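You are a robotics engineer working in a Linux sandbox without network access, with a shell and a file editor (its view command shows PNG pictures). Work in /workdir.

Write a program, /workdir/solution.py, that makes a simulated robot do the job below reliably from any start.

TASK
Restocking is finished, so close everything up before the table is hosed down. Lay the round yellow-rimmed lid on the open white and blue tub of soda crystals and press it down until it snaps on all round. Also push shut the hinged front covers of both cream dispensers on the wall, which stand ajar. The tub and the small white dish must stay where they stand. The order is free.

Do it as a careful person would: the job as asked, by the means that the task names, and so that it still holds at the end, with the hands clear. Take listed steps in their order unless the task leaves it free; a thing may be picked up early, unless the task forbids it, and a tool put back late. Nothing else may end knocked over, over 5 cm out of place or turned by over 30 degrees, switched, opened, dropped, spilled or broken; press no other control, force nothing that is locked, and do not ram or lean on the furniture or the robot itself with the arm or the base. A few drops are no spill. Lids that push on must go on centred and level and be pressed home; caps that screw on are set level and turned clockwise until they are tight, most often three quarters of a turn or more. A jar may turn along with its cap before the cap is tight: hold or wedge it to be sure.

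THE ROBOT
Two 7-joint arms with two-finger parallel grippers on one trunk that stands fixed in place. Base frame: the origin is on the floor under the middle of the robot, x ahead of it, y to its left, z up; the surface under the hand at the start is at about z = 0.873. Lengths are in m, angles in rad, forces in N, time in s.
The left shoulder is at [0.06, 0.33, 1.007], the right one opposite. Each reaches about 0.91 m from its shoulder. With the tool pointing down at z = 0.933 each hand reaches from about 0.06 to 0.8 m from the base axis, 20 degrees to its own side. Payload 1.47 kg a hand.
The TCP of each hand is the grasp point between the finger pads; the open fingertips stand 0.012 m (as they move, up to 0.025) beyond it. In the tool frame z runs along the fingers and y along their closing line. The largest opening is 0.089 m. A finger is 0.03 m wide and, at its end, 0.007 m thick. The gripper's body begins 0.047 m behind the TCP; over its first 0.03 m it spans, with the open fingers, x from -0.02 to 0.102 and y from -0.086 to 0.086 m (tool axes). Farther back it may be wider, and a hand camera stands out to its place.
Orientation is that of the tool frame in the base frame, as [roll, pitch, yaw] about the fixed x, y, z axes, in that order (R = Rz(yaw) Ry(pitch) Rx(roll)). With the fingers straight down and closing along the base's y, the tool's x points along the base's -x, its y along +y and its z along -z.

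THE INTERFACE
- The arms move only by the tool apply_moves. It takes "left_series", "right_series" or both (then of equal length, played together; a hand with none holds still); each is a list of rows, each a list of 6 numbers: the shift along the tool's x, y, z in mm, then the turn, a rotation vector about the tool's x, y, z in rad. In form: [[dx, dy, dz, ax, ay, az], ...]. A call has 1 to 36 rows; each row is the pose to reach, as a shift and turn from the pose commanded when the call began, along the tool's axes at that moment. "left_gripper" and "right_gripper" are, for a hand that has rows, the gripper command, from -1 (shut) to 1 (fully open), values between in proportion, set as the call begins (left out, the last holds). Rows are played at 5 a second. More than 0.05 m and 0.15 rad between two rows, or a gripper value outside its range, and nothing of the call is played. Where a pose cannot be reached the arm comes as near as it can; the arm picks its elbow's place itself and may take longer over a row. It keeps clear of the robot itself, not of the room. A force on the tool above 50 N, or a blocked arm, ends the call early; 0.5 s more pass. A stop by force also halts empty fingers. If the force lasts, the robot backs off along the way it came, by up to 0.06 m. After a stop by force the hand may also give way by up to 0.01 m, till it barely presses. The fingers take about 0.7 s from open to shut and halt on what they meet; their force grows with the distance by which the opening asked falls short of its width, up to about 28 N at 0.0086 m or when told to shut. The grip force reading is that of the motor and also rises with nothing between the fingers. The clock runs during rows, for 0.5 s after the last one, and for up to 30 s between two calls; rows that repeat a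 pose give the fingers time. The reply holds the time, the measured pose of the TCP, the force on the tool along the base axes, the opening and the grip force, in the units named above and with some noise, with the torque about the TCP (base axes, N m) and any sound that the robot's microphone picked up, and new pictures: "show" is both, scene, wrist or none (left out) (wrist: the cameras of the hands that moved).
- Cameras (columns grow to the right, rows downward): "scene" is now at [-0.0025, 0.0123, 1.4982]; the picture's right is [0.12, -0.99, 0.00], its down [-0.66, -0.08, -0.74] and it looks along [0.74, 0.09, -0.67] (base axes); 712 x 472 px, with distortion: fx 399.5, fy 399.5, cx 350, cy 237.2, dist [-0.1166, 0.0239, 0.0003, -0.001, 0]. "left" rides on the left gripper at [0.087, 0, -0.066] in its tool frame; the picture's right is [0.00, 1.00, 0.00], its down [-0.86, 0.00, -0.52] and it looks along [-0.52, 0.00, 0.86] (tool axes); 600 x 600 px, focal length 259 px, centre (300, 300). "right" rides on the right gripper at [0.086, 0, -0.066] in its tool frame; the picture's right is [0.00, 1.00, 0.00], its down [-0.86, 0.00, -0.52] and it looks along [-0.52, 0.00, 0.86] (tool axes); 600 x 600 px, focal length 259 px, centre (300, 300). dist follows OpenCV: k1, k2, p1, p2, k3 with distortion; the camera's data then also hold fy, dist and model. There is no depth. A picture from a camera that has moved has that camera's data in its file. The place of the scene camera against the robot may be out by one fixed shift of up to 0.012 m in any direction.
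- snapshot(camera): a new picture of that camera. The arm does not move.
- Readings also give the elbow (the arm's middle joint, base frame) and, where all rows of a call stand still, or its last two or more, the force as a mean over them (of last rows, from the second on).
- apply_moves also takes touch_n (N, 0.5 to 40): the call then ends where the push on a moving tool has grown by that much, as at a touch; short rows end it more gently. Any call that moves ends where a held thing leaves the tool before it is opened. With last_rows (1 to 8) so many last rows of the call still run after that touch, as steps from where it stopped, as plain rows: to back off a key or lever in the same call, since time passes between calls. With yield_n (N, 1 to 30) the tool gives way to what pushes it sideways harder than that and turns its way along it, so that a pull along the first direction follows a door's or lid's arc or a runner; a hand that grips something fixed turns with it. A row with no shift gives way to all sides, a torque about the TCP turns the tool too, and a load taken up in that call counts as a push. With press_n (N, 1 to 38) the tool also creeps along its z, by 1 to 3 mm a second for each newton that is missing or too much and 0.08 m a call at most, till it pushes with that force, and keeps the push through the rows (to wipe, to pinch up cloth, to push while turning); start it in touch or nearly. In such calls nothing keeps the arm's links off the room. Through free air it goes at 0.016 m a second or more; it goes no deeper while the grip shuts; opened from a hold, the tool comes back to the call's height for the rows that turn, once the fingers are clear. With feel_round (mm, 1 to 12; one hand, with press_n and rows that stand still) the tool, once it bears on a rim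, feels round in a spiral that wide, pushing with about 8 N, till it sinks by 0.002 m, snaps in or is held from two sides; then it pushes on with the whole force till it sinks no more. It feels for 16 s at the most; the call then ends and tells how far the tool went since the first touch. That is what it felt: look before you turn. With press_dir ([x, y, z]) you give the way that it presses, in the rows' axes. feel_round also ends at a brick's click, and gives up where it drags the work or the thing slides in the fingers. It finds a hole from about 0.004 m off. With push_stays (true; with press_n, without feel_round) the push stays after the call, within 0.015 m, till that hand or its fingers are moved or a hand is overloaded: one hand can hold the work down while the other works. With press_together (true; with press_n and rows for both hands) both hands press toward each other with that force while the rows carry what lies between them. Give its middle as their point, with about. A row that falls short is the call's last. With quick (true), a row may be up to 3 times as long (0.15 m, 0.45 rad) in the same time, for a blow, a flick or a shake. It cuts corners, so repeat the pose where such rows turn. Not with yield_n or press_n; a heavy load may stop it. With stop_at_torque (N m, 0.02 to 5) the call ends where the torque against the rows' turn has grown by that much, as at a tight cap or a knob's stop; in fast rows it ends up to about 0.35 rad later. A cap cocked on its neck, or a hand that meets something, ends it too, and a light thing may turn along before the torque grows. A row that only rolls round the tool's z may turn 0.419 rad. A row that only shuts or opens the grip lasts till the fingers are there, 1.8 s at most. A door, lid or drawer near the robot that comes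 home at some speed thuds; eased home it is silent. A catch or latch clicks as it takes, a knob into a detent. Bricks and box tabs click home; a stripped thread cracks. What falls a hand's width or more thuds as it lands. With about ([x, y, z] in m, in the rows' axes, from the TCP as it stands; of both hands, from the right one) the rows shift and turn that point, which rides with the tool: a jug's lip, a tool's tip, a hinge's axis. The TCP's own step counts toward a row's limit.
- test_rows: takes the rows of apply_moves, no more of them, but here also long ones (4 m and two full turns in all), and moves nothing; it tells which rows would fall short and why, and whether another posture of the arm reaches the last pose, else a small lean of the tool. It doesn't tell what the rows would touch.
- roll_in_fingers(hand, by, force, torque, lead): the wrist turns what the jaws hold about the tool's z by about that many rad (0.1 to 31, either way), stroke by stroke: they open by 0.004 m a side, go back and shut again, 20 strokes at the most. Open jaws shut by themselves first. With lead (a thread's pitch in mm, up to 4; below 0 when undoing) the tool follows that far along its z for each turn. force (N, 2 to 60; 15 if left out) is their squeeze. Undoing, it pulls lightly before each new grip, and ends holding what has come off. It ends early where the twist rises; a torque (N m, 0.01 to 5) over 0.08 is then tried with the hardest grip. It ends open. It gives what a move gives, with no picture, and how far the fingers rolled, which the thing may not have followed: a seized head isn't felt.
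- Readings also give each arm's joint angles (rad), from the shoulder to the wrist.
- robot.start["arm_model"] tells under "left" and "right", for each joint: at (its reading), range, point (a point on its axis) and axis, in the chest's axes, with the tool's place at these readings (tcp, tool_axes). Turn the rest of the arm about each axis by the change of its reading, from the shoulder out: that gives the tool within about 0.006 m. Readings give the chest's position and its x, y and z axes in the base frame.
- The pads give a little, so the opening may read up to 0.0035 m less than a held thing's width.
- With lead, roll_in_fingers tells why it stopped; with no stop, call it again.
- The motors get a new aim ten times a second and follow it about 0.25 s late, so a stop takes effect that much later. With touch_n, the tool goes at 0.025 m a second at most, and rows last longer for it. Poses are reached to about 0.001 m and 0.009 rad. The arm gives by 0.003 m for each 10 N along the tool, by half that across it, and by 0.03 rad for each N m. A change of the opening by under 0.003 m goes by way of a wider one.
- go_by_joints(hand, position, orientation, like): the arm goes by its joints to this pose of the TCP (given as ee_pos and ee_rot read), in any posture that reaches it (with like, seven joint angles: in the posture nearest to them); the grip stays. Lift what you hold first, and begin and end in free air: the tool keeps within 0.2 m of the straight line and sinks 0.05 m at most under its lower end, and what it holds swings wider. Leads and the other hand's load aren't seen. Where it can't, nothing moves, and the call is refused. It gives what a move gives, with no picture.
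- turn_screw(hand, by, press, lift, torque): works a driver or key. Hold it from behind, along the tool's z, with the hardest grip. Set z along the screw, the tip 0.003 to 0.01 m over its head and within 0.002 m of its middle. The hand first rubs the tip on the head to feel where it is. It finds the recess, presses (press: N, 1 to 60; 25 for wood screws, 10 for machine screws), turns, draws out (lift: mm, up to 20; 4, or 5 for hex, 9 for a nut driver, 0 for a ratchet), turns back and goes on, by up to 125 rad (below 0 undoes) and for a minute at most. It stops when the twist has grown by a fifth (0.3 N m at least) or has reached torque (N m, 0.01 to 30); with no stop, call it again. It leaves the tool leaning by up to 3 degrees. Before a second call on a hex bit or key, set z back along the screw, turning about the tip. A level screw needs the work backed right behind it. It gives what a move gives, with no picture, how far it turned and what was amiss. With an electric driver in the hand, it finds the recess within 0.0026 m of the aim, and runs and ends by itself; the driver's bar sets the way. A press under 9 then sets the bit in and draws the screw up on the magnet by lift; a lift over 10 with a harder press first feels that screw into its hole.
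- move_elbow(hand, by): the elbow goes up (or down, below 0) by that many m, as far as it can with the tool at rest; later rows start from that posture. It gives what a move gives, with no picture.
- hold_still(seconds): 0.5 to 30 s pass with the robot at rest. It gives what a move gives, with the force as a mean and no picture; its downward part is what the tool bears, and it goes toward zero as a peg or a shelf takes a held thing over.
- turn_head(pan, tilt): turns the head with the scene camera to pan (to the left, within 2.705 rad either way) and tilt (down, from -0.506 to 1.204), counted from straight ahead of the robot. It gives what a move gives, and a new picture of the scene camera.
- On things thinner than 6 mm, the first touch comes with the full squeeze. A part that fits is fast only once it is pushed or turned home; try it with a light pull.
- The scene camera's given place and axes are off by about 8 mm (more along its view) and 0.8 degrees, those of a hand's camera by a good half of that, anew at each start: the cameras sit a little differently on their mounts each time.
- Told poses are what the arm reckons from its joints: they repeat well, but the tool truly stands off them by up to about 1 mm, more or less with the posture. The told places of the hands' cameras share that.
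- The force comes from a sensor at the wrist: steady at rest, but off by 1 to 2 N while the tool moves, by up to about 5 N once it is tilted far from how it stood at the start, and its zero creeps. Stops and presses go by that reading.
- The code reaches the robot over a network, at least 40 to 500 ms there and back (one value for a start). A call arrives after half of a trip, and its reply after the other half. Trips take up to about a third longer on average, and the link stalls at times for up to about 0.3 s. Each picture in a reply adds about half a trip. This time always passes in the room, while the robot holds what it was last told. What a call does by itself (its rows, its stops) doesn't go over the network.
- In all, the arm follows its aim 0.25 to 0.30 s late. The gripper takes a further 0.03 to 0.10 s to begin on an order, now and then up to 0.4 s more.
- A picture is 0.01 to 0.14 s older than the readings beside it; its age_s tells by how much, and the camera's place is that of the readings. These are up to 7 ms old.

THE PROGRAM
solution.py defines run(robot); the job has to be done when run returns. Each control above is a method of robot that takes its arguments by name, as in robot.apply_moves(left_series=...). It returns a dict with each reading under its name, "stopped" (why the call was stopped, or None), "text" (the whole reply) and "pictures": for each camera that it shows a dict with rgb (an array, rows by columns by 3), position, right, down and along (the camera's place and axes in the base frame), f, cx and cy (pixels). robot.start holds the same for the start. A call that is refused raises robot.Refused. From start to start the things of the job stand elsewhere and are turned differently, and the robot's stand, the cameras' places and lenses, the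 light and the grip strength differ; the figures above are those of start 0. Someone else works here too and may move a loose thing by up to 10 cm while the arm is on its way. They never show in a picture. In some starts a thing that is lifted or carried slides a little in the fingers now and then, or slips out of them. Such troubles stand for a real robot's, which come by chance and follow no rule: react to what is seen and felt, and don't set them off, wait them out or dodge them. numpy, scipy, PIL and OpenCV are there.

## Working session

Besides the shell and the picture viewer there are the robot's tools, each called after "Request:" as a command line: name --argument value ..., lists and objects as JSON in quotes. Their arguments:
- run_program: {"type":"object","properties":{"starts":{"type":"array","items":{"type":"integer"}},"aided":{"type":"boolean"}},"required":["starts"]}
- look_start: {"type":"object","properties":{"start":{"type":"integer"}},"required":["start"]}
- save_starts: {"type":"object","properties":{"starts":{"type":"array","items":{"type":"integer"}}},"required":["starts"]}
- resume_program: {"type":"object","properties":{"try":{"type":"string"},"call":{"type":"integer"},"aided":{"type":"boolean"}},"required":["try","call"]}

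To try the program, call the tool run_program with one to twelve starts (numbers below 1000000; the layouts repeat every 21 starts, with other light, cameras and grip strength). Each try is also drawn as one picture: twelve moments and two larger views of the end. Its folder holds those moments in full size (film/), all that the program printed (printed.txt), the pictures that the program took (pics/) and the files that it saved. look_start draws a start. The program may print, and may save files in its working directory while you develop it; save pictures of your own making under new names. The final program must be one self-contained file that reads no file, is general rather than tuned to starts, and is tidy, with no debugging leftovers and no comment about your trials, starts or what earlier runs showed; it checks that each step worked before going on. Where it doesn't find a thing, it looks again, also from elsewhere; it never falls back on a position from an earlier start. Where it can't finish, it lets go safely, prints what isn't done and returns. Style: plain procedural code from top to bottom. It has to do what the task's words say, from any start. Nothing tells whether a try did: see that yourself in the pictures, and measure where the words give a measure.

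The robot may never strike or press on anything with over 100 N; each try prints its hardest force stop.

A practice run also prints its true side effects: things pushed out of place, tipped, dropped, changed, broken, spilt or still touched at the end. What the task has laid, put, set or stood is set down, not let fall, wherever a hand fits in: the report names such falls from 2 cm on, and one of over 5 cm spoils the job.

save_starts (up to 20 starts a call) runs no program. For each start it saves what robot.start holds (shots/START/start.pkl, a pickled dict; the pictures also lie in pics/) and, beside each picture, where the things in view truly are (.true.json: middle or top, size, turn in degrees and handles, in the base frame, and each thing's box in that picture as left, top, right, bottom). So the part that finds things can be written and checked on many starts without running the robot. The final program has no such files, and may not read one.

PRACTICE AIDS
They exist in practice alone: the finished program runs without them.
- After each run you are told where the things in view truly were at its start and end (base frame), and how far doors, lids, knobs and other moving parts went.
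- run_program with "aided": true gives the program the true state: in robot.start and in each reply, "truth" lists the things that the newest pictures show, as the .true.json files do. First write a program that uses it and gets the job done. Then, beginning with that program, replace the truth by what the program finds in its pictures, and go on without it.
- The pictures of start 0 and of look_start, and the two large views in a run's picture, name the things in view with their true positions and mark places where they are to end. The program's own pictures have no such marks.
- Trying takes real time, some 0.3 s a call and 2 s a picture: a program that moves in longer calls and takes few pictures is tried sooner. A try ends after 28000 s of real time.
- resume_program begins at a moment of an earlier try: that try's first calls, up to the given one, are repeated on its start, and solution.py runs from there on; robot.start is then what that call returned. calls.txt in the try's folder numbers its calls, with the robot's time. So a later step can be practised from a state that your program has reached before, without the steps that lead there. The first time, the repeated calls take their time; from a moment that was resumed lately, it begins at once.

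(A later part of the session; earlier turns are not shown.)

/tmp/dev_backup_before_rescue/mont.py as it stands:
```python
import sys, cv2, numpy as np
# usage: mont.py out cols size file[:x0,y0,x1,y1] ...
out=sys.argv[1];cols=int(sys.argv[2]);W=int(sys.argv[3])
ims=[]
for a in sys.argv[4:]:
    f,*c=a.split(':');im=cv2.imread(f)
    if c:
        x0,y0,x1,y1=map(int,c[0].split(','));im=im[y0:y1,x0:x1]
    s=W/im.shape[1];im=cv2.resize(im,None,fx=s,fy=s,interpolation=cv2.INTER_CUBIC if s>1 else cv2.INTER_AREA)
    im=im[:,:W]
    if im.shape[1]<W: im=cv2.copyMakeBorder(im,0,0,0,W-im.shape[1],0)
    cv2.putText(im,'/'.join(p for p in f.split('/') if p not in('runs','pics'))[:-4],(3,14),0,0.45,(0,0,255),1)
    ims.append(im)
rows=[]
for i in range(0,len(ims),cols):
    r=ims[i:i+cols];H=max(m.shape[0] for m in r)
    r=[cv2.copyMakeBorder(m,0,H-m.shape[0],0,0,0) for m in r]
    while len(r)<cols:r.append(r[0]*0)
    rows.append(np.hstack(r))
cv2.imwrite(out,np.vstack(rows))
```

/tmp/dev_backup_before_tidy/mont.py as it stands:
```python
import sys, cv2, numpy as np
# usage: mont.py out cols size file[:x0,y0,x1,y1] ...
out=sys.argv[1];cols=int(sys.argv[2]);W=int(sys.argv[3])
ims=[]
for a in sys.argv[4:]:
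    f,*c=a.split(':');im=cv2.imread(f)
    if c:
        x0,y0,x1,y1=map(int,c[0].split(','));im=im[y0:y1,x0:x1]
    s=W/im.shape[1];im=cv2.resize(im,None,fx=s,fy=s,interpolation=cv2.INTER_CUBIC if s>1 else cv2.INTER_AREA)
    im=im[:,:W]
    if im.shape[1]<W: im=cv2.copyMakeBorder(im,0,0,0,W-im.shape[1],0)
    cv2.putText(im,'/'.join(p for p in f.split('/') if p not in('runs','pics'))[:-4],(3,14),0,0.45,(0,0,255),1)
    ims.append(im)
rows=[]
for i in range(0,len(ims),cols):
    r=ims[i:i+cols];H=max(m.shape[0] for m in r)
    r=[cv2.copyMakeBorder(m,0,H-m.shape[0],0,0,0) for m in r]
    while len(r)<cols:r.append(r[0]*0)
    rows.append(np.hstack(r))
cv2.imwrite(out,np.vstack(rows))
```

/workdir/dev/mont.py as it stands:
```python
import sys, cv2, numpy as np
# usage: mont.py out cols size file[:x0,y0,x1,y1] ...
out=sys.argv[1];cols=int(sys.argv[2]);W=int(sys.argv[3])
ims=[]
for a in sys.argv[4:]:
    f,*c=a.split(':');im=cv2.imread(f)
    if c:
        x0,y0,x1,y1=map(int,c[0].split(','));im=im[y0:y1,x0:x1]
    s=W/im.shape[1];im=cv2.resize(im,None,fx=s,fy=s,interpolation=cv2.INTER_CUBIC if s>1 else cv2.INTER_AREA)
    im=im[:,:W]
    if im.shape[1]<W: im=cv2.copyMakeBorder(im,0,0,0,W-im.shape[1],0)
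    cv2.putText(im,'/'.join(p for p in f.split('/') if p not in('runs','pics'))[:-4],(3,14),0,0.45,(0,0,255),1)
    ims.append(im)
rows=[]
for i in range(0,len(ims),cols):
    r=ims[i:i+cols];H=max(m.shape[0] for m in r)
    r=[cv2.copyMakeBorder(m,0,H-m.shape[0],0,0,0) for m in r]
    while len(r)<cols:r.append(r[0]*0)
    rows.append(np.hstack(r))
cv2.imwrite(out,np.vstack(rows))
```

Request:
run_program --starts '[50400,50402,50404,50405,50407,50409,50410,50413,50414,50416,50418,50419]'

```text
start 50400: the program ran to its end; ended at 221 s after 101 calls; force stops 0; side effects: none; picture: runs/020_start50400/film.png
truly, at the start (base frame, m): sanitiser dispenser cover middle [0.825, 0.302, 1.247], turned to 45.0 degrees (shut 0.0, open 110.0); soda crystals tub middle [0.571, 0.32, 0.927], turned 66.0 degrees; soap dispenser cover middle [0.825, 0.412, 1.247], turned to 45.0 degrees (shut 0.0, open 110.0); lid middle [0.37, 0.15, 0.914], turned -90.0 degrees; ramekin middle [0.37, 0.15, 0.894], turned -90.0 degrees
truly, at the end (base frame, m): sanitiser dispenser cover middle [0.859, 0.288, 1.247], turned to -0.0 degrees (shut 0.0, open 110.0); soda crystals tub middle [0.572, 0.32, 0.927], turned 66.0 degrees; soap dispenser cover middle [0.859, 0.398, 1.247], turned to -0.0 degrees (shut 0.0, open 110.0); lid middle [0.572, 0.32, 0.979], turned -89.0 degrees; ramekin middle [0.37, 0.15, 0.894], turned -90.0 degrees
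truly, parts that move: sanitiser dispenser cover turns from 0 (shut) to 110 (open) degrees: 45 at the start, -0 to 45 on the way, -0 at the end; soap dispenser cover turns from 0 (shut) to 110 (open) degrees: 45 at the start, -0 to 45 on the way, -0 at the end; swing spout turns from -50 (shut) to 50 (open) degrees: 0 at the start, 0 to 0 on the way, 0 at the end; spout tap turns from 0 (shut) to 90 (open) degrees: 0 at the start, 0 to 0 on the way, 0 at the end; cold supply tap turns from 0 (shut) to 90 (open) degrees: 0 at the start, 0 to 0 on the way, 0 at the end; spray trigger turns from 0 (shut) to 22 (open) degrees: -0 at the start, -0 to -0 on the way, -0 at the end; spray gun turns from 0 (shut) to 24 (open) degrees: -0 at the start, -0 to -0 on the way, -0 at the end; soap dispenser lever turns from 0 (shut) to 14 (open) degrees: -0 at the start, -0 to -0 on the way, -0 at the end
The lid is snapped on and both covers are shut.

start 50402: the program ran to its end; ended at 231 s after 107 calls; force stops 0; side effects: none; picture: runs/020_start50402/film.png
truly, at the start (base frame, m): sanitiser dispenser cover middle [0.825, 0.352, 1.247], turned to 45.0 degrees (shut 0.0, open 110.0); soda crystals tub middle [0.524, 0.42, 0.927], turned 7.0 degrees; soap dispenser cover middle [0.825, 0.462, 1.247], turned to 45.0 degrees (shut 0.0, open 110.0); lid middle [0.37, 0.2, 0.914], turned -90.0 degrees; ramekin middle [0.37, 0.2, 0.894], turned -90.0 degrees
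truly, at the end (base frame, m): sanitiser dispenser cover middle [0.859, 0.338, 1.247], turned to -0.0 degrees (shut 0.0, open 110.0); soda crystals tub middle [0.526, 0.42, 0.927], turned 7.0 degrees; soap dispenser cover middle [0.859, 0.448, 1.247], turned to -0.0 degrees (shut 0.0, open 110.0); lid middle [0.526, 0.42, 0.979], turned -90.0 degrees; ramekin middle [0.37, 0.2, 0.894], turned -90.0 degrees
truly, parts that move: sanitiser dispenser cover turns from 0 (shut) to 110 (open) degrees: 45 at the start, -0 to 45 on the way, -0 at the end; soap dispenser cover turns from 0 (shut) to 110 (open) degrees: 45 at the start, -0 to 45 on the way, -0 at the end; swing spout turns from -50 (shut) to 50 (open) degrees: 0 at the start, 0 to 0 on the way, 0 at the end; spout tap turns from 0 (shut) to 90 (open) degrees: 0 at the start, 0 to 0 on the way, 0 at the end; cold supply tap turns from 0 (shut) to 90 (open) degrees: 0 at the start, 0 to 0 on the way, 0 at the end; soap dispenser lever turns from 0 (shut) to 14 (open) degrees: -0 at the start, -0 to -0 on the way, -0 at the end; spray trigger turns from 0 (shut) to 22 (open) degrees: -0 at the start, -0 to -0 on the way, -0 at the end; sanitiser dispenser lever turns from 0 (shut) to 14 (open) degrees: -0 at the start, -0 to -0 on the way, -0 at the end
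The lid is snapped on and both covers are shut.

start 50404: the program ran to its end; ended at 202 s after 92 calls; force stops 0; side effects: none; picture: runs/020_start50404/film.png
truly, at the start (base frame, m): sanitiser dispenser cover middle [0.825, 0.302, 1.247], turned to 45.0 degrees (shut 0.0, open 110.0); soda crystals tub middle [0.329, 0.446, 0.927], turned 170.0 degrees; soap dispenser cover middle [0.825, 0.412, 1.247], turned to 45.0 degrees (shut 0.0, open 110.0); lid middle [0.37, 0.15, 0.914], turned -90.0 degrees
truly, at the end (base frame, m): sanitiser dispenser cover middle [0.859, 0.288, 1.247], turned to -0.0 degrees (shut 0.0, open 110.0); soda crystals tub middle [0.331, 0.446, 0.927], turned 170.0 degrees; soap dispenser cover middle [0.859, 0.398, 1.247], turned to -0.0 degrees (shut 0.0, open 110.0); lid middle [0.331, 0.446, 0.979], turned -89.0 degrees; ramekin middle [0.37, 0.15, 0.894], turned -90.0 degrees
truly, parts that move: sanitiser dispenser cover turns from 0 (shut) to 110 (open) degrees: 45 at the start, -0 to 45 on the way, -0 at the end; soap dispenser cover turns from 0 (shut) to 110 (open) degrees: 45 at the start, -0 to 45 on the way, -0 at the end; swing spout turns from -50 (shut) to 50 (open) degrees: 0 at the start, 0 to 0 on the way, 0 at the end; spray trigger turns from 0 (shut) to 22 (open) degrees: -0 at the start, -0 to -0 on the way, -0 at the end; spray gun turns from 0 (shut) to 24 (open) degrees: -0 at the start, -0 to -0 on the way, -0 at the end; spout tap turns from 0 (shut) to 90 (open) degrees: 0 at the start, 0 to 0 on the way, 0 at the end; cold supply tap turns from 0 (shut) to 90 (open) degrees: 0 at the start, 0 to 0 on the way, 0 at the end; soap dispenser lever turns from 0 (shut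) to 14 (open) degrees: -0 at the start, -0 to -0 on the way, -0 at the end
The lid is snapped on and both covers are shut.

start 50405: the program ran to its end; ended at 200 s after 87 calls; force stops 0; side effects: none; picture: runs/020_start50405/film.png
truly, at the start (base frame, m): sanitiser dispenser cover middle [0.825, -0.198, 1.247], turned to 45.0 degrees (shut 0.0, open 110.0); soda crystals tub middle [0.407, -0.045, 0.927], turned -1.0 degrees; soap dispenser cover middle [0.825, -0.088, 1.247], turned to 45.0 degrees (shut 0.0, open 110.0); swing spout middle [0.57, 0.283, 1.192], turned to 0.0 degrees (shut -50.0, open 50.0); spray gun middle [0.626, 0.283, 1.42], turned to -0.0 degrees (shut 0.0, open 24.0); lid middle [0.37, -0.35, 0.914], turned -90.0 degrees
truly, at the end (base frame, m): sanitiser dispenser cover middle [0.859, -0.212, 1.247], turned to -0.0 degrees (shut 0.0, open 110.0); soda crystals tub middle [0.41, -0.043, 0.927], turned -1.0 degrees; soap dispenser cover middle [0.859, -0.102, 1.247], turned to -0.0 degrees (shut 0.0, open 110.0); swing spout middle [0.57, 0.283, 1.192], turned to 0.0 degrees (shut -50.0, open 50.0); ramekin middle [0.37, -0.35, 0.894], turned -90.0 degrees; spray gun middle [0.626, 0.283, 1.42], turned to -0.0 degrees (shut 0.0, open 24.0); spout tap middle [0.669, 0.283, 1.085], turned to 0.0 degrees (shut 0.0, open 90.0)
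truly, parts that move: sanitiser dispenser cover turns from 0 (shut) to 110 (open) degrees: 45 at the start, -0 to 45 on the way, -0 at the end; soap dispenser cover turns from 0 (shut) to 110 (open) degrees: 45 at the start, -0 to 45 on the way, -0 at the end; swing spout turns from -50 (shut) to 50 (open) degrees: 0 at the start, 0 to 0 on the way, 0 at the end; spray gun turns from 0 (shut) to 24 (open) degrees: -0 at the start, -0 to -0 on the way, -0 at the end; spout tap turns from 0 (shut) to 90 (open) degrees: 0 at the start, 0 to 0 on the way, 0 at the end; cold supply tap turns from 0 (shut) to 90 (open) degrees: 0 at the start, 0 to 0 on the way, 0 at the end; soap dispenser lever turns from 0 (shut) to 14 (open) degrees: -0 at the start, -0 to -0 on the way, -0 at the end; sanitiser dispenser lever turns from 0 (shut) to 14 (open) degrees: -0 at the start, -0 to -0 on the way, -0 at the end
The lid is snapped on and both covers are shut.

start 50407: the program ran to its end; ended at 196 s after 91 calls; force stops 0; side effects: none; picture: runs/020_start50407/film.png
truly, at the start (base frame, m): sanitiser dispenser cover middle [0.825, 0.302, 1.247], turned to 45.0 degrees (shut 0.0, open 110.0); soda crystals tub middle [0.613, 0.253, 0.927], turned -139.0 degrees; soap dispenser cover middle [0.825, 0.412, 1.247], turned to 45.0 degrees (shut 0.0, open 110.0); lid middle [0.37, 0.15, 0.914], turned -90.0 degrees
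truly, at the end (base frame, m): sanitiser dispenser cover middle [0.859, 0.288, 1.247], turned to -0.0 degrees (shut 0.0, open 110.0); soda crystals tub middle [0.614, 0.252, 0.927], turned -139.0 degrees; soap dispenser cover middle [0.859, 0.398, 1.247], turned to -0.0 degrees (shut 0.0, open 110.0); ramekin middle [0.37, 0.149, 0.894], turned -90.0 degrees
truly, parts that move: sanitiser dispenser cover turns from 0 (shut) to 110 (open) degrees: 45 at the start, -0 to 45 on the way, -0 at the end; soap dispenser cover turns from 0 (shut) to 110 (open) degrees: 45 at the start, -0 to 45 on the way, -0 at the end; cold supply tap turns from 0 (shut) to 90 (open) degrees: 0 at the start, 0 to 0 on the way, 0 at the end; spout tap turns from 0 (shut) to 90 (open) degrees: 0 at the start, 0 to 0 on the way, 0 at the end; swing spout turns from -50 (shut) to 50 (open) degrees: 0 at the start, 0 to 0 on the way, 0 at the end; spray trigger turns from 0 (shut) to 22 (open) degrees: -0 at the start, -0 to -0 on the way, -0 at the end; spray gun turns from 0 (shut) to 24 (open) degrees: -0 at the start, -0 to -0 on the way, -0 at the end; soap dispenser lever turns from 0 (shut) to 14 (open) degrees: -0 at the start, -0 to -0 on the way, -0 at the end
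The lid is snapped on and both covers are shut.

start 50409: the program ran to its end; ended at 197 s after 91 calls; force stops 0; side effects: none; picture: runs/020_start50409/film.png
truly, at the start (base frame, m): sanitiser dispenser cover middle [0.825, -0.098, 1.247], turned to 45.0 degrees (shut 0.0, open 110.0); soda crystals tub middle [0.472, 0.057, 0.927], turned 45.0 degrees; soap dispenser cover middle [0.825, 0.012, 1.247], turned to 45.0 degrees (shut 0.0, open 110.0); lid middle [0.37, -0.25, 0.914], turned -90.0 degrees; swing spout middle [0.57, 0.383, 1.192], turned to 0.0 degrees (shut -50.0, open 50.0); ramekin middle [0.37, -0.25, 0.894], turned -90.0 degrees
truly, at the end (base frame, m): sanitiser dispenser cover middle [0.859, -0.112, 1.247], turned to -0.0 degrees (shut 0.0, open 110.0); soda crystals tub middle [0.473, 0.059, 0.927], turned 45.0 degrees; soap dispenser cover middle [0.859, -0.002, 1.247], turned to -0.0 degrees (shut 0.0, open 110.0); swing spout middle [0.57, 0.383, 1.192], turned to 0.0 degrees (shut -50.0, open 50.0); ramekin middle [0.37, -0.25, 0.894], turned -90.0 degrees; spray gun middle [0.626, 0.383, 1.42], turned to -0.0 degrees (shut 0.0, open 24.0); spout tap middle [0.669, 0.383, 1.085], turned to 0.0 degrees (shut 0.0, open 90.0)
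truly, parts that move: sanitiser dispenser cover turns from 0 (shut) to 110 (open) degrees: 45 at the start, -0 to 45 on the way, -0 at the end; soap dispenser cover turns from 0 (shut) to 110 (open) degrees: 45 at the start, -0 to 45 on the way, -0 at the end; swing spout turns from -50 (shut) to 50 (open) degrees: 0 at the start, 0 to 0 on the way, 0 at the end; spray gun turns from 0 (shut) to 24 (open) degrees: -0 at the start, -0 to -0 on the way, -0 at the end; spout tap turns from 0 (shut) to 90 (open) degrees: 0 at the start, 0 to 0 on the way, 0 at the end; cold supply tap turns from 0 (shut) to 90 (open) degrees: 0 at the start, 0 to 0 on the way, 0 at the end; spray trigger turns from 0 (shut) to 22 (open) degrees: -0 at the start, -0 to -0 on the way, -0 at the end; soap dispenser lever turns from 0 (shut) to 14 (open) degrees: -0 at the start, -0 to -0 on the way, -0 at the end
The lid is snapped on and both covers are shut.

start 50410: the program ran to its end; ended at 183 s after 85 calls; force stops 0; side effects: none; picture: runs/020_start50410/film.png
truly, at the start (base frame, m): sanitiser dispenser cover middle [0.825, -0.098, 1.247], turned to 45.0 degrees (shut 0.0, open 110.0); soda crystals tub middle [0.503, -0.104, 0.927], turned -62.0 degrees; soap dispenser cover middle [0.825, 0.012, 1.247], turned to 45.0 degrees (shut 0.0, open 110.0); swing spout middle [0.57, 0.383, 1.192], turned to 0.0 degrees (shut -50.0, open 50.0); lid middle [0.37, -0.25, 0.914], turned -90.0 degrees; ramekin middle [0.37, -0.25, 0.894], turned -90.0 degrees; spray gun middle [0.626, 0.383, 1.42], turned to -0.0 degrees (shut 0.0, open 24.0)
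truly, at the end (base frame, m): sanitiser dispenser cover middle [0.859, -0.112, 1.247], turned to -0.0 degrees (shut 0.0, open 110.0); soda crystals tub middle [0.505, -0.103, 0.927], turned -62.0 degrees; soap dispenser cover middle [0.859, -0.002, 1.247], turned to -0.0 degrees (shut 0.0, open 110.0); swing spout middle [0.57, 0.383, 1.192], turned to 0.0 degrees (shut -50.0, open 50.0); ramekin middle [0.37, -0.25, 0.894], turned -90.0 degrees; spray gun middle [0.626, 0.383, 1.42], turned to -0.0 degrees (shut 0.0, open 24.0); spout tap middle [0.669, 0.383, 1.085], turned to 0.0 degrees (shut 0.0, open 90.0)
truly, parts that move: sanitiser dispenser cover turns from 0 (shut) to 110 (open) degrees: 45 at the start, -0 to 45 on the way, -0 at the end; soap dispenser cover turns from 0 (shut) to 110 (open) degrees: 45 at the start, -0 to 45 on the way, -0 at the end; swing spout turns from -50 (shut) to 50 (open) degrees: 0 at the start, 0 to 0 on the way, 0 at the end; spray gun turns from 0 (shut) to 24 (open) degrees: -0 at the start, -0 to -0 on the way, -0 at the end; spout tap turns from 0 (shut) to 90 (open) degrees: 0 at the start, 0 to 0 on the way, 0 at the end; spray trigger turns from 0 (shut) to 22 (open) degrees: -0 at the start, -0 to -0 on the way, -0 at the end; cold supply tap turns from 0 (shut) to 90 (open) degrees: 0 at the start, 0 to 0 on the way, 0 at the end; soap dispenser lever turns from 0 (shut) to 14 (open) degrees: -0 at the start, -0 to -0 on the way, -0 at the end
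The lid is snapped on and both covers are shut.

start 50413: the program ran to its end; ended at 178 s after 85 calls; force stops 0; side effects: none; picture: runs/020_start50413/film.png
truly, at the start (base frame, m): sanitiser dispenser cover middle [0.825, -0.198, 1.247], turned to 45.0 degrees (shut 0.0, open 110.0); soda crystals tub middle [0.399, -0.17, 0.927], turned -151.0 degrees; soap dispenser cover middle [0.825, -0.088, 1.247], turned to 45.0 degrees (shut 0.0, open 110.0); swing spout middle [0.57, 0.283, 1.192], turned to 0.0 degrees (shut -50.0, open 50.0); spray gun middle [0.626, 0.283, 1.42], turned to -0.0 degrees (shut 0.0, open 24.0); lid middle [0.37, -0.35, 0.914], turned -90.0 degrees
truly, at the end (base frame, m): sanitiser dispenser cover middle [0.859, -0.212, 1.247], turned to -0.0 degrees (shut 0.0, open 110.0); soda crystals tub middle [0.402, -0.169, 0.927], turned -151.0 degrees; soap dispenser cover middle [0.859, -0.102, 1.247], turned to -0.0 degrees (shut 0.0, open 110.0); swing spout middle [0.57, 0.283, 1.192], turned to 0.0 degrees (shut -50.0, open 50.0); ramekin middle [0.37, -0.35, 0.894], turned -90.0 degrees; lid middle [0.402, -0.169, 0.979], turned -90.0 degrees; spray gun middle [0.626, 0.283, 1.42], turned to -0.0 degrees (shut 0.0, open 24.0); spout tap middle [0.669, 0.283, 1.085], turned to 0.0 degrees (shut 0.0, open 90.0)
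truly, parts that move: sanitiser dispenser cover turns from 0 (shut) to 110 (open) degrees: 45 at the start, -0 to 45 on the way, -0 at the end; soap dispenser cover turns from 0 (shut) to 110 (open) degrees: 45 at the start, -0 to 45 on the way, -0 at the end; swing spout turns from -50 (shut) to 50 (open) degrees: 0 at the start, 0 to 0 on the way, 0 at the end; spray gun turns from 0 (shut) to 24 (open) degrees: -0 at the start, -0 to -0 on the way, -0 at the end; spout tap turns from 0 (shut) to 90 (open) degrees: 0 at the start, 0 to 0 on the way, 0 at the end; cold supply tap turns from 0 (shut) to 90 (open) degrees: 0 at the start, 0 to 0 on the way, 0 at the end; soap dispenser lever turns from 0 (shut) to 14 (open) degrees: -0 at the start, -0 to -0 on the way, -0 at the end; sanitiser dispenser lever turns from 0 (shut) to 14 (open) degrees: -0 at the start, -0 to -0 on the way, -0 at the end
The lid is snapped on and both covers are shut.

start 50414: the program ran to its end; ended at 181 s after 86 calls; force stops 0; side effects: none; picture: runs/020_start50414/film.png
truly, at the start (base frame, m): sanitiser dispenser cover middle [0.825, -0.198, 1.247], turned to 45.0 degrees (shut 0.0, open 110.0); soda crystals tub middle [0.525, -0.198, 0.927], turned 75.0 degrees; soap dispenser cover middle [0.825, -0.088, 1.247], turned to 45.0 degrees (shut 0.0, open 110.0); swing spout middle [0.57, 0.283, 1.192], turned to 0.0 degrees (shut -50.0, open 50.0); spray gun middle [0.626, 0.283, 1.42], turned to -0.0 degrees (shut 0.0, open 24.0); lid middle [0.37, -0.35, 0.914], turned -90.0 degrees
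truly, at the end (base frame, m): sanitiser dispenser cover middle [0.859, -0.212, 1.247], turned to -0.0 degrees (shut 0.0, open 110.0); soda crystals tub middle [0.527, -0.198, 0.927], turned 76.0 degrees; soap dispenser cover middle [0.859, -0.102, 1.247], turned to -0.0 degrees (shut 0.0, open 110.0); swing spout middle [0.57, 0.283, 1.192], turned to 0.0 degrees (shut -50.0, open 50.0); ramekin middle [0.37, -0.35, 0.894], turned -90.0 degrees; lid middle [0.527, -0.198, 0.979], turned -90.0 degrees; spray gun middle [0.626, 0.283, 1.42], turned to -0.0 degrees (shut 0.0, open 24.0); spout tap middle [0.669, 0.283, 1.085], turned to 0.0 degrees (shut 0.0, open 90.0)
truly, parts that move: sanitiser dispenser cover turns from 0 (shut) to 110 (open) degrees: 45 at the start, -0 to 45 on the way, -0 at the end; soap dispenser cover turns from 0 (shut) to 110 (open) degrees: 45 at the start, -0 to 45 on the way, -0 at the end; swing spout turns from -50 (shut) to 50 (open) degrees: 0 at the start, 0 to 0 on the way, 0 at the end; spray gun turns from 0 (shut) to 24 (open) degrees: -0 at the start, -0 to -0 on the way, -0 at the end; spout tap turns from 0 (shut) to 90 (open) degrees: 0 at the start, 0 to 0 on the way, 0 at the end; spray trigger turns from 0 (shut) to 22 (open) degrees: -0 at the start, -0 to -0 on the way, -0 at the end; cold supply tap turns from 0 (shut) to 90 (open) degrees: 0 at the start, 0 to 0 on the way, 0 at the end; soap dispenser lever turns from 0 (shut) to 14 (open) degrees: -0 at the start, -0 to -0 on the way, -0 at the end
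The lid is snapped on and both covers are shut.

start 50416: the program ran to its end; ended at 185 s after 85 calls; force stops 0; side effects: none; picture: runs/020_start50416/film.png
truly, at the start (base frame, m): sanitiser dispenser cover middle [0.825, -0.198, 1.247], turned to 45.0 degrees (shut 0.0, open 110.0); soda crystals tub middle [0.398, -0.155, 0.927], turned -64.0 degrees; soap dispenser cover middle [0.825, -0.088, 1.247], turned to 45.0 degrees (shut 0.0, open 110.0); swing spout middle [0.57, 0.283, 1.192], turned to 0.0 degrees (shut -50.0, open 50.0); spray gun middle [0.626, 0.283, 1.42], turned to -0.0 degrees (shut 0.0, open 24.0); lid middle [0.37, -0.35, 0.914], turned -90.0 degrees
truly, at the end (base frame, m): sanitiser dispenser cover middle [0.859, -0.212, 1.247], turned to -0.0 degrees (shut 0.0, open 110.0); soda crystals tub middle [0.4, -0.154, 0.927], turned -64.0 degrees; soap dispenser cover middle [0.859, -0.102, 1.247], turned to -0.0 degrees (shut 0.0, open 110.0); swing spout middle [0.57, 0.283, 1.192], turned to 0.0 degrees (shut -50.0, open 50.0); ramekin middle [0.37, -0.35, 0.894], turned -90.0 degrees; lid middle [0.4, -0.154, 0.979], turned -90.0 degrees; spray gun middle [0.626, 0.283, 1.42], turned to -0.0 degrees (shut 0.0, open 24.0); spout tap middle [0.669, 0.283, 1.085], turned to 0.0 degrees (shut 0.0, open 90.0)
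truly, parts that move: sanitiser dispenser cover turns from 0 (shut) to 110 (open) degrees: 45 at the start, -0 to 45 on the way, -0 at the end; soap dispenser cover turns from 0 (shut) to 110 (open) degrees: 45 at the start, -0 to 45 on the way, -0 at the end; swing spout turns from -50 (shut) to 50 (open) degrees: 0 at the start, 0 to 0 on the way, 0 at the end; spray gun turns from 0 (shut) to 24 (open) degrees: -0 at the start, -0 to -0 on the way, -0 at the end; spout tap turns from 0 (shut) to 90 (open) degrees: 0 at the start, 0 to 0 on the way, 0 at the end; spray trigger turns from 0 (shut) to 22 (open) degrees: -0 at the start, -0 to -0 on the way, -0 at the end; cold supply tap turns from 0 (shut) to 90 (open) degrees: 0 at the start, 0 to 0 on the way, 0 at the end; soap dispenser lever turns from 0 (shut) to 14 (open) degrees: -0 at the start, -0 to -0 on the way, -0 at the end
The lid is snapped on and both covers are shut.

start 50418: the program ran to its end; ended at 232 s after 92 calls; force stops 0; side effects: none; picture: runs/020_start50418/film.png
truly, at the start (base frame, m): sanitiser dispenser cover middle [0.825, -0.198, 1.247], turned to 45.0 degrees (shut 0.0, open 110.0); soda crystals tub middle [0.542, -0.045, 0.927], turned -25.0 degrees; soap dispenser cover middle [0.825, -0.088, 1.247], turned to 45.0 degrees (shut 0.0, open 110.0); swing spout middle [0.57, 0.283, 1.192], turned to 0.0 degrees (shut -50.0, open 50.0); spray gun middle [0.626, 0.283, 1.42], turned to -0.0 degrees (shut 0.0, open 24.0); lid middle [0.37, -0.35, 0.914], turned -90.0 degrees
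truly, at the end (base frame, m): sanitiser dispenser cover middle [0.859, -0.212, 1.247], turned to -0.0 degrees (shut 0.0, open 110.0); soda crystals tub middle [0.544, -0.043, 0.927], turned -26.0 degrees; soap dispenser cover middle [0.859, -0.102, 1.247], turned to -0.0 degrees (shut 0.0, open 110.0); swing spout middle [0.57, 0.283, 1.192], turned to 0.0 degrees (shut -50.0, open 50.0); ramekin middle [0.37, -0.35, 0.894], turned -90.0 degrees; spray gun middle [0.626, 0.283, 1.42], turned to -0.0 degrees (shut 0.0, open 24.0); spout tap middle [0.669, 0.283, 1.085], turned to 0.0 degrees (shut 0.0, open 90.0)
truly, parts that move: sanitiser dispenser cover turns from 0 (shut) to 110 (open) degrees: 45 at the start, -0 to 45 on the way, -0 at the end; soap dispenser cover turns from 0 (shut) to 110 (open) degrees: 45 at the start, -0 to 45 on the way, -0 at the end; swing spout turns from -50 (shut) to 50 (open) degrees: 0 at the start, 0 to 0 on the way, 0 at the end; spray gun turns from 0 (shut) to 24 (open) degrees: -0 at the start, -0 to -0 on the way, -0 at the end; spout tap turns from 0 (shut) to 90 (open) degrees: 0 at the start, 0 to 0 on the way, 0 at the end; cold supply tap turns from 0 (shut) to 90 (open) degrees: 0 at the start, 0 to 0 on the way, 0 at the end; spray trigger turns from 0 (shut) to 22 (open) degrees: -0 at the start, -0 to -0 on the way, -0 at the end; soap dispenser lever turns from 0 (shut) to 14 (open) degrees: -0 at the start, -0 to -0 on the way, -0 at the end
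The lid is snapped on and both covers are shut.

start 50419: the program ran to its end; ended at 219 s after 91 calls; force stops 0; side effects: none; picture: runs/020_start50419/film.png
truly, at the start (base frame, m): sanitiser dispenser cover middle [0.825, 0.302, 1.247], turned to 45.0 degrees (shut 0.0, open 110.0); soda crystals tub middle [0.57, 0.43, 0.927], turned 150.0 degrees; soap dispenser cover middle [0.825, 0.412, 1.247], turned to 45.0 degrees (shut 0.0, open 110.0); lid middle [0.37, 0.15, 0.914], turned -90.0 degrees; ramekin middle [0.37, 0.15, 0.894], turned -90.0 degrees
truly, at the end (base frame, m): sanitiser dispenser cover middle [0.859, 0.288, 1.247], turned to -0.0 degrees (shut 0.0, open 110.0); soda crystals tub middle [0.571, 0.43, 0.927], turned 150.0 degrees; soap dispenser cover middle [0.859, 0.398, 1.247], turned to -0.0 degrees (shut 0.0, open 110.0); lid middle [0.571, 0.43, 0.979], turned -90.0 degrees; ramekin middle [0.37, 0.149, 0.894], turned -91.0 degrees
truly, parts that move: sanitiser dispenser cover turns from 0 (shut) to 110 (open) degrees: 45 at the start, -0 to 45 on the way, -0 at the end; soap dispenser cover turns from 0 (shut) to 110 (open) degrees: 45 at the start, -0 to 45 on the way, -0 at the end; cold supply tap turns from 0 (shut) to 90 (open) degrees: 0 at the start, 0 to 0 on the way, 0 at the end; spout tap turns from 0 (shut) to 90 (open) degrees: 0 at the start, 0 to 0 on the way, 0 at the end; swing spout turns from -50 (shut) to 50 (open) degrees: 0 at the start, 0 to 0 on the way, 0 at the end; spray trigger turns from 0 (shut) to 22 (open) degrees: -0 at the start, -0 to -0 on the way, -0 at the end; spray gun turns from 0 (shut) to 24 (open) degrees: -0 at the start, -0 to -0 on the way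, -0 at the end; soap dispenser lever turns from 0 (shut) to 14 (open) degrees: -0 at the start, -0 to -0 on the way, -0 at the end
The lid is snapped on and both covers are shut.
```

```bash
cd /workdir && python dev/mont.py /tmp/end020.png 4 420 $(for d in runs/020_*; do ls $d/film/*.png | tail -1; done); ls runs/020_start50405/pics | grep png | tr '\n' ' '; ls runs/020_start50405
```

```text
000_left.png 000_right.png 000_scene.png 005_scene.png 006_scene.png 007_scene.png 009_right.png 012_right.png 014_right.png 018_right.png 025_right.png 027_right.png 036_right.png 038_right.png 049_right.png 054_right.png 086_right.png 090_right.png 092_right.png 100_right.png 103_right.png 110_right.png calls.txt
film
film.png
pics
printed.txt
solution.py
```

View /tmp/end020.png

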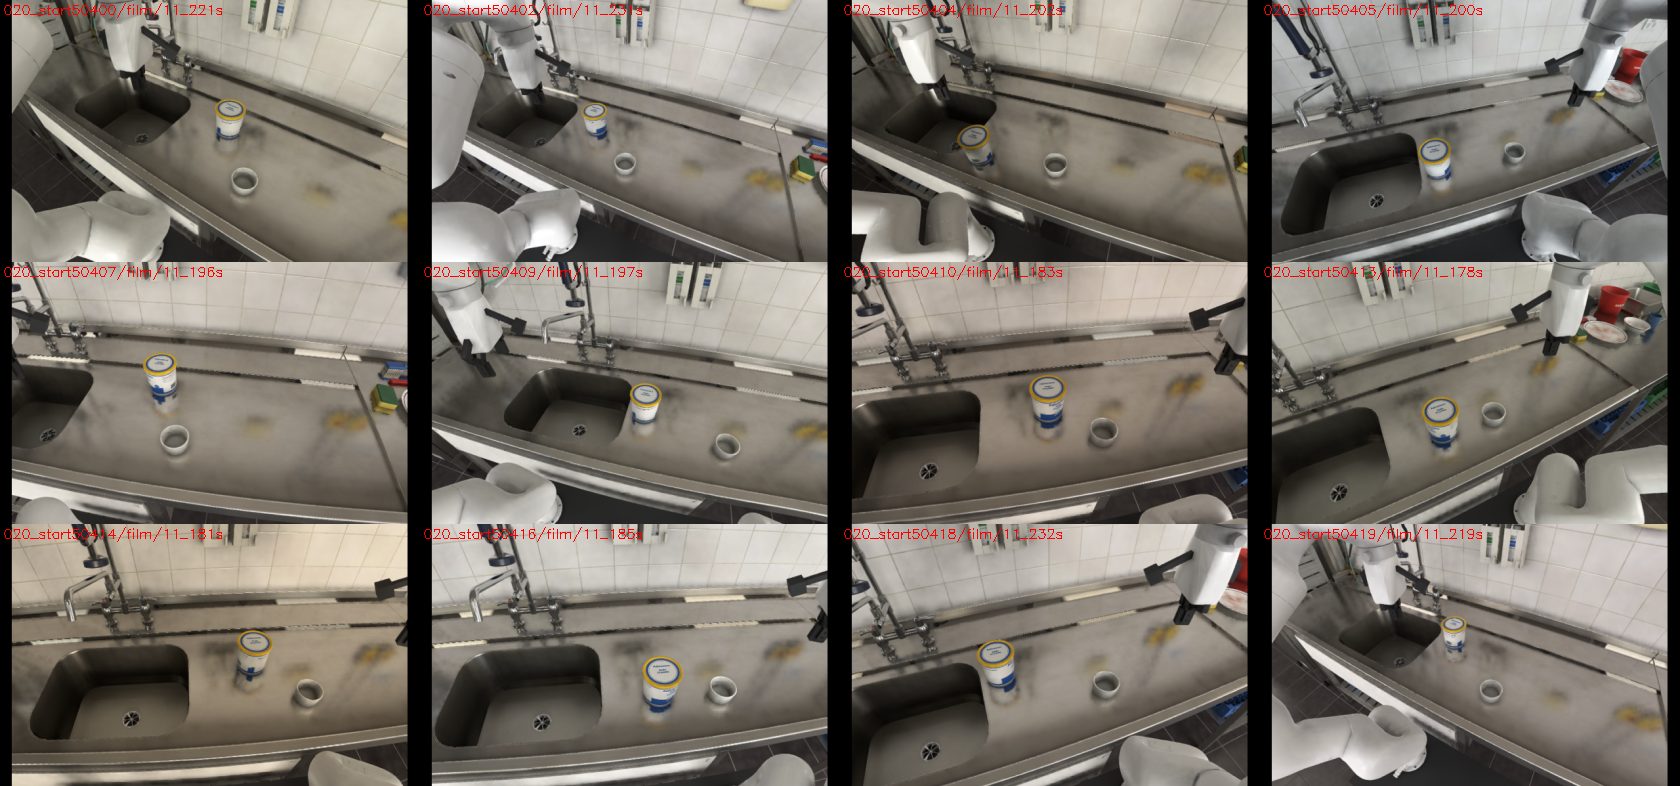

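Request:
run_program --starts '[777003,777006,777008,777011,777012,777015,777017,777020]'

```text
start 777003: the program ran to its end; ended at 212 s after 99 calls; force stops 0; side effects: none; picture: runs/021_start777003/film.png
truly, at the start (base frame, m): sanitiser dispenser cover middle [0.825, 0.352, 1.247], turned to 45.0 degrees (shut 0.0, open 110.0); soda crystals tub middle [0.511, 0.409, 0.927], turned -86.0 degrees; soap dispenser cover middle [0.825, 0.462, 1.247], turned to 45.0 degrees (shut 0.0, open 110.0); lid middle [0.37, 0.2, 0.914], turned -90.0 degrees
truly, at the end (base frame, m): sanitiser dispenser cover middle [0.859, 0.338, 1.247], turned to -0.0 degrees (shut 0.0, open 110.0); soda crystals tub middle [0.513, 0.409, 0.927], turned -87.0 degrees; soap dispenser cover middle [0.859, 0.448, 1.247], turned to -0.0 degrees (shut 0.0, open 110.0); lid middle [0.513, 0.409, 0.979], turned -91.0 degrees; ramekin middle [0.37, 0.199, 0.894], turned -90.0 degrees
truly, parts that move: sanitiser dispenser cover turns from 0 (shut) to 110 (open) degrees: 45 at the start, -0 to 45 on the way, -0 at the end; soap dispenser cover turns from 0 (shut) to 110 (open) degrees: 45 at the start, -0 to 45 on the way, -0 at the end; swing spout turns from -50 (shut) to 50 (open) degrees: 0 at the start, 0 to 0 on the way, 0 at the end; spout tap turns from 0 (shut) to 90 (open) degrees: 0 at the start, 0 to 0 on the way, 0 at the end; cold supply tap turns from 0 (shut) to 90 (open) degrees: 0 at the start, 0 to 0 on the way, 0 at the end; spray trigger turns from 0 (shut) to 22 (open) degrees: -0 at the start, -0 to -0 on the way, -0 at the end; spray gun turns from 0 (shut) to 24 (open) degrees: -0 at the start, -0 to -0 on the way,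 -0 at the end; soap dispenser lever turns from 0 (shut) to 14 (open) degrees: -0 at the start, -0 to -0 on the way, -0 at the end
The lid is snapped on and both covers are shut.

start 777006: the program ran to its end; ended at 205 s after 89 calls; force stops 0; side effects: none; picture: runs/021_start777006/film.png
truly, at the start (base frame, m): sanitiser dispenser cover middle [0.825, 0.302, 1.247], turned to 45.0 degrees (shut 0.0, open 110.0); soda crystals tub middle [0.419, 0.38, 0.927], turned -158.0 degrees; soap dispenser cover middle [0.825, 0.412, 1.247], turned to 45.0 degrees (shut 0.0, open 110.0); lid middle [0.37, 0.15, 0.914], turned -90.0 degrees
truly, at the end (base frame, m): sanitiser dispenser cover middle [0.859, 0.288, 1.247], turned to -0.0 degrees (shut 0.0, open 110.0); soda crystals tub middle [0.422, 0.379, 0.927], turned -158.0 degrees; soap dispenser cover middle [0.859, 0.398, 1.247], turned to -0.0 degrees (shut 0.0, open 110.0); lid middle [0.422, 0.379, 0.979], turned -90.0 degrees; ramekin middle [0.37, 0.15, 0.894], turned -90.0 degrees
truly, parts that move: sanitiser dispenser cover turns from 0 (shut) to 110 (open) degrees: 45 at the start, -0 to 45 on the way, -0 at the end; soap dispenser cover turns from 0 (shut) to 110 (open) degrees: 45 at the start, -0 to 45 on the way, -0 at the end; swing spout turns from -50 (shut) to 50 (open) degrees: 0 at the start, 0 to 0 on the way, 0 at the end; spout tap turns from 0 (shut) to 90 (open) degrees: 0 at the start, 0 to 0 on the way, 0 at the end; spray trigger turns from 0 (shut) to 22 (open) degrees: -0 at the start, -0 to -0 on the way, -0 at the end; spray gun turns from 0 (shut) to 24 (open) degrees: -0 at the start, -0 to -0 on the way, -0 at the end; cold supply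 tap turns from 0 (shut) to 90 (open) degrees: 0 at the start, 0 to 0 on the way, 0 at the end; soap dispenser lever turns from 0 (shut) to 14 (open) degrees: -0 at the start, -0 to -0 on the way, -0 at the end
The lid is snapped on and both covers are shut.

start 777008: the program ran to its end; ended at 209 s after 99 calls; force stops 0; side effects: none; picture: runs/021_start777008/film.png
truly, at the start (base frame, m): sanitiser dispenser cover middle [0.825, 0.302, 1.247], turned to 45.0 degrees (shut 0.0, open 110.0); soda crystals tub middle [0.616, 0.253, 0.927], turned -112.0 degrees; soap dispenser cover middle [0.825, 0.412, 1.247], turned to 45.0 degrees (shut 0.0, open 110.0); lid middle [0.37, 0.15, 0.914], turned -90.0 degrees
truly, at the end (base frame, m): sanitiser dispenser cover middle [0.859, 0.288, 1.247], turned to -0.0 degrees (shut 0.0, open 110.0); soda crystals tub middle [0.617, 0.253, 0.927], turned -112.0 degrees; soap dispenser cover middle [0.859, 0.398, 1.247], turned to -0.0 degrees (shut 0.0, open 110.0); ramekin middle [0.37, 0.15, 0.894], turned -90.0 degrees
truly, parts that move: sanitiser dispenser cover turns from 0 (shut) to 110 (open) degrees: 45 at the start, -0 to 45 on the way, -0 at the end; soap dispenser cover turns from 0 (shut) to 110 (open) degrees: 45 at the start, -0 to 45 on the way, -0 at the end; cold supply tap turns from 0 (shut) to 90 (open) degrees: 0 at the start, 0 to 0 on the way, 0 at the end; spout tap turns from 0 (shut) to 90 (open) degrees: 0 at the start, 0 to 0 on the way, 0 at the end; swing spout turns from -50 (shut) to 50 (open) degrees: 0 at the start, 0 to 0 on the way, 0 at the end; spray trigger turns from 0 (shut) to 22 (open) degrees: -0 at the start, -0 to -0 on the way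, -0 at the end; spray gun turns from 0 (shut) to 24 (open) degrees: -0 at the start, -0 to -0 on the way, -0 at the end; soap dispenser lever turns from 0 (shut) to 14 (open) degrees: -0 at the start, -0 to -0 on the way, -0 at the end
The lid is snapped on and both covers are shut.

start 777011: the program ran to its end; ended at 193 s after 86 calls; force stops 0; side effects: none; picture: runs/021_start777011/film.png
truly, at the start (base frame, m): sanitiser dispenser cover middle [0.825, -0.198, 1.247], turned to 45.0 degrees (shut 0.0, open 110.0); soda crystals tub middle [0.53, -0.222, 0.927], turned 174.0 degrees; soap dispenser cover middle [0.825, -0.088, 1.247], turned to 45.0 degrees (shut 0.0, open 110.0); swing spout middle [0.57, 0.283, 1.192], turned to 0.0 degrees (shut -50.0, open 50.0); spray gun middle [0.626, 0.283, 1.42], turned to -0.0 degrees (shut 0.0, open 24.0); lid middle [0.37, -0.35, 0.914], turned -90.0 degrees
truly, at the end (base frame, m): sanitiser dispenser cover middle [0.859, -0.212, 1.247], turned to -0.0 degrees (shut 0.0, open 110.0); soda crystals tub middle [0.533, -0.222, 0.927], turned 174.0 degrees; soap dispenser cover middle [0.859, -0.102, 1.247], turned to -0.0 degrees (shut 0.0, open 110.0); swing spout middle [0.57, 0.283, 1.192], turned to 0.0 degrees (shut -50.0, open 50.0); ramekin middle [0.37, -0.35, 0.894], turned -90.0 degrees; lid middle [0.533, -0.222, 0.979], turned -90.0 degrees; spray gun middle [0.626, 0.283, 1.42], turned to -0.0 degrees (shut 0.0, open 24.0); spout tap middle [0.669, 0.283, 1.085], turned to 0.0 degrees (shut 0.0, open 90.0)
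truly, parts that move: sanitiser dispenser cover turns from 0 (shut) to 110 (open) degrees: 45 at the start, -0 to 45 on the way, -0 at the end; soap dispenser cover turns from 0 (shut) to 110 (open) degrees: 45 at the start, -0 to 45 on the way, -0 at the end; swing spout turns from -50 (shut) to 50 (open) degrees: 0 at the start, 0 to 0 on the way, 0 at the end; spray gun turns from 0 (shut) to 24 (open) degrees: -0 at the start, -0 to -0 on the way, -0 at the end; spout tap turns from 0 (shut) to 90 (open) degrees: 0 at the start, 0 to 0 on the way, 0 at the end; spray trigger turns from 0 (shut) to 22 (open) degrees: -0 at the start, -0 to -0 on the way, -0 at the end; cold supply tap turns from 0 (shut) to 90 (open) degrees: 0 at the start, 0 to 0 on the way, 0 at the end; soap dispenser lever turns from 0 (shut) to 14 (open) degrees: -0 at the start, -0 to -0 on the way, -0 at the end
The lid is snapped on and both covers are shut.

start 777012: the program ran to its end; ended at 225 s after 103 calls; force stops 0; side effects: none; picture: runs/021_start777012/film.png
truly, at the start (base frame, m): sanitiser dispenser cover middle [0.825, 0.302, 1.247], turned to 45.0 degrees (shut 0.0, open 110.0); soda crystals tub middle [0.313, 0.45, 0.927], turned 9.0 degrees; soap dispenser cover middle [0.825, 0.412, 1.247], turned to 45.0 degrees (shut 0.0, open 110.0); lid middle [0.37, 0.15, 0.914], turned -90.0 degrees
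truly, at the end (base frame, m): sanitiser dispenser cover middle [0.859, 0.288, 1.247], turned to -0.0 degrees (shut 0.0, open 110.0); soda crystals tub middle [0.315, 0.45, 0.927], turned 9.0 degrees; soap dispenser cover middle [0.859, 0.398, 1.247], turned to -0.0 degrees (shut 0.0, open 110.0); lid middle [0.315, 0.45, 0.979], turned -90.0 degrees; ramekin middle [0.37, 0.15, 0.894], turned -90.0 degrees
truly, parts that move: sanitiser dispenser cover turns from 0 (shut) to 110 (open) degrees: 45 at the start, -0 to 45 on the way, -0 at the end; soap dispenser cover turns from 0 (shut) to 110 (open) degrees: 45 at the start, -0 to 45 on the way, -0 at the end; swing spout turns from -50 (shut) to 50 (open) degrees: 0 at the start, 0 to 0 on the way, 0 at the end; spray trigger turns from 0 (shut) to 22 (open) degrees: -0 at the start, -0 to -0 on the way, -0 at the end; spray gun turns from 0 (shut) to 24 (open) degrees: -0 at the start, -0 to -0 on the way, -0 at the end; cold supply tap turns from 0 (shut) to 90 (open) degrees: 0 at the start, 0 to 0 on the way, 0 at the end; soap dispenser lever turns from 0 (shut) to 14 (open) degrees: -0 at the start, -0 to -0 on the way, -0 at the end; sanitiser dispenser lever turns from 0 (shut) to 14 (open) degrees: -0 at the start, -0 to -0 on the way, -0 at the end
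The lid is snapped on and both covers are shut.

start 777015: the program ran to its end; ended at 202 s after 93 calls; force stops 0; side effects: none; picture: runs/021_start777015/film.png
truly, at the start (base frame, m): sanitiser dispenser cover middle [0.825, 0.302, 1.247], turned to 45.0 degrees (shut 0.0, open 110.0); soda crystals tub middle [0.604, 0.352, 0.927], turned 109.0 degrees; soap dispenser cover middle [0.825, 0.412, 1.247], turned to 45.0 degrees (shut 0.0, open 110.0); lid middle [0.37, 0.15, 0.914], turned -90.0 degrees
truly, at the end (base frame, m): sanitiser dispenser cover middle [0.859, 0.288, 1.247], turned to -0.0 degrees (shut 0.0, open 110.0); soda crystals tub middle [0.606, 0.352, 0.927], turned 109.0 degrees; soap dispenser cover middle [0.859, 0.398, 1.247], turned to -0.0 degrees (shut 0.0, open 110.0); lid middle [0.606, 0.352, 0.979], turned -90.0 degrees; ramekin middle [0.37, 0.15, 0.894], turned -90.0 degrees
truly, parts that move: sanitiser dispenser cover turns from 0 (shut) to 110 (open) degrees: 45 at the start, -0 to 45 on the way, -0 at the end; soap dispenser cover turns from 0 (shut) to 110 (open) degrees: 45 at the start, -0 to 45 on the way, -0 at the end; swing spout turns from -50 (shut) to 50 (open) degrees: 0 at the start, 0 to 0 on the way, 0 at the end; spout tap turns from 0 (shut) to 90 (open) degrees: 0 at the start, 0 to 0 on the way, 0 at the end; cold supply tap turns from 0 (shut) to 90 (open) degrees: 0 at the start, 0 to 0 on the way, 0 at the end; spray trigger turns from 0 (shut) to 22 (open) degrees: -0 at the start, -0 to -0 on the way, -0 at the end; spray gun turns from 0 (shut) to 24 (open) degrees: -0 at the start, -0 to -0 on the way, -0 at the end; soap dispenser lever turns from 0 (shut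) to 14 (open) degrees: -0 at the start, -0 to -0 on the way, -0 at the end
The lid is snapped on and both covers are shut.

start 777017: the program ran to its end; ended at 237 s after 98 calls; force stops 0; side effects: none; picture: runs/021_start777017/film.png
truly, at the start (base frame, m): sanitiser dispenser cover middle [0.825, 0.302, 1.247], turned to 45.0 degrees (shut 0.0, open 110.0); soda crystals tub middle [0.527, 0.449, 0.927], turned 94.0 degrees; soap dispenser cover middle [0.825, 0.412, 1.247], turned to 45.0 degrees (shut 0.0, open 110.0); lid middle [0.37, 0.15, 0.914], turned -90.0 degrees
truly, at the end (base frame, m): sanitiser dispenser cover middle [0.859, 0.288, 1.247], turned to -0.0 degrees (shut 0.0, open 110.0); soda crystals tub middle [0.528, 0.45, 0.927], turned 94.0 degrees; soap dispenser cover middle [0.859, 0.398, 1.247], turned to -0.0 degrees (shut 0.0, open 110.0); lid middle [0.528, 0.45, 0.979], turned -90.0 degrees; ramekin middle [0.37, 0.15, 0.894], turned -90.0 degrees
truly, parts that move: sanitiser dispenser cover turns from 0 (shut) to 110 (open) degrees: 45 at the start, -0 to 45 on the way, -0 at the end; soap dispenser cover turns from 0 (shut) to 110 (open) degrees: 45 at the start, -0 to 45 on the way, -0 at the end; cold supply tap turns from 0 (shut) to 90 (open) degrees: 0 at the start, 0 to 0 on the way, 0 at the end; spout tap turns from 0 (shut) to 90 (open) degrees: 0 at the start, 0 to 0 on the way, 0 at the end; swing spout turns from -50 (shut) to 50 (open) degrees: 0 at the start, 0 to 0 on the way, 0 at the end; spray trigger turns from 0 (shut) to 22 (open) degrees: -0 at the start, -0 to -0 on the way, -0 at the end; spray gun turns from 0 (shut) to 24 (open) degrees: -0 at the start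, -0 to -0 on the way, -0 at the end; soap dispenser lever turns from 0 (shut) to 14 (open) degrees: -0 at the start, -0 to -0 on the way, -0 at the end
The lid is snapped on and both covers are shut.

start 777020: the program ran to its end; ended at 186 s after 87 calls; force stops 0; side effects: none; picture: runs/021_start777020/film.png
truly, at the start (base frame, m): sanitiser dispenser cover middle [0.875, -0.148, 1.247], turned to 45.0 degrees (shut 0.0, open 110.0); soda crystals tub middle [0.454, -0.114, 0.927], turned -128.0 degrees; soap dispenser cover middle [0.875, -0.038, 1.247], turned to 45.0 degrees (shut 0.0, open 110.0); swing spout middle [0.62, 0.333, 1.192], turned to 0.0 degrees (shut -50.0, open 50.0)
truly, at the end (base frame, m): sanitiser dispenser cover middle [0.909, -0.162, 1.247], turned to -0.0 degrees (shut 0.0, open 110.0); soda crystals tub middle [0.457, -0.114, 0.927], turned -128.0 degrees; soap dispenser cover middle [0.909, -0.052, 1.247], turned to -0.0 degrees (shut 0.0, open 110.0); swing spout middle [0.62, 0.333, 1.192], turned to 0.0 degrees (shut -50.0, open 50.0); ramekin middle [0.42, -0.3, 0.894], turned -90.0 degrees; lid middle [0.457, -0.114, 0.979], turned -89.0 degrees
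truly, parts that move: sanitiser dispenser cover turns from 0 (shut) to 110 (open) degrees: 45 at the start, -0 to 45 on the way, -0 at the end; soap dispenser cover turns from 0 (shut) to 110 (open) degrees: 45 at the start, -0 to 45 on the way, -0 at the end; swing spout turns from -50 (shut) to 50 (open) degrees: 0 at the start, 0 to 0 on the way, 0 at the end; spray gun turns from 0 (shut) to 24 (open) degrees: -0 at the start, -0 to -0 on the way, -0 at the end; spout tap turns from 0 (shut) to 90 (open) degrees: 0 at the start, 0 to 0 on the way, 0 at the end; cold supply tap turns from 0 (shut) to 90 (open) degrees: 0 at the start, 0 to 0 on the way, 0 at the end; soap dispenser lever turns from 0 (shut) to 14 (open) degrees: -0 at the start, -0 to -0 on the way, -0 at the end; sanitiser dispenser lever turns from 0 (shut) to 14 (open) degrees: -0 at the start, -0 to -0 on the way, -0 at the end
The lid is snapped on and both covers are shut.
```

```bash
cd /workdir && md5sum solution.py && python dev/mont.py /tmp/end021.png 4 420 $(for d in runs/021_*; do ls $d/film/*.png | tail -1; done)
```

```text
23b63f08856756e9368f75b878c2de7c  solution.py
```

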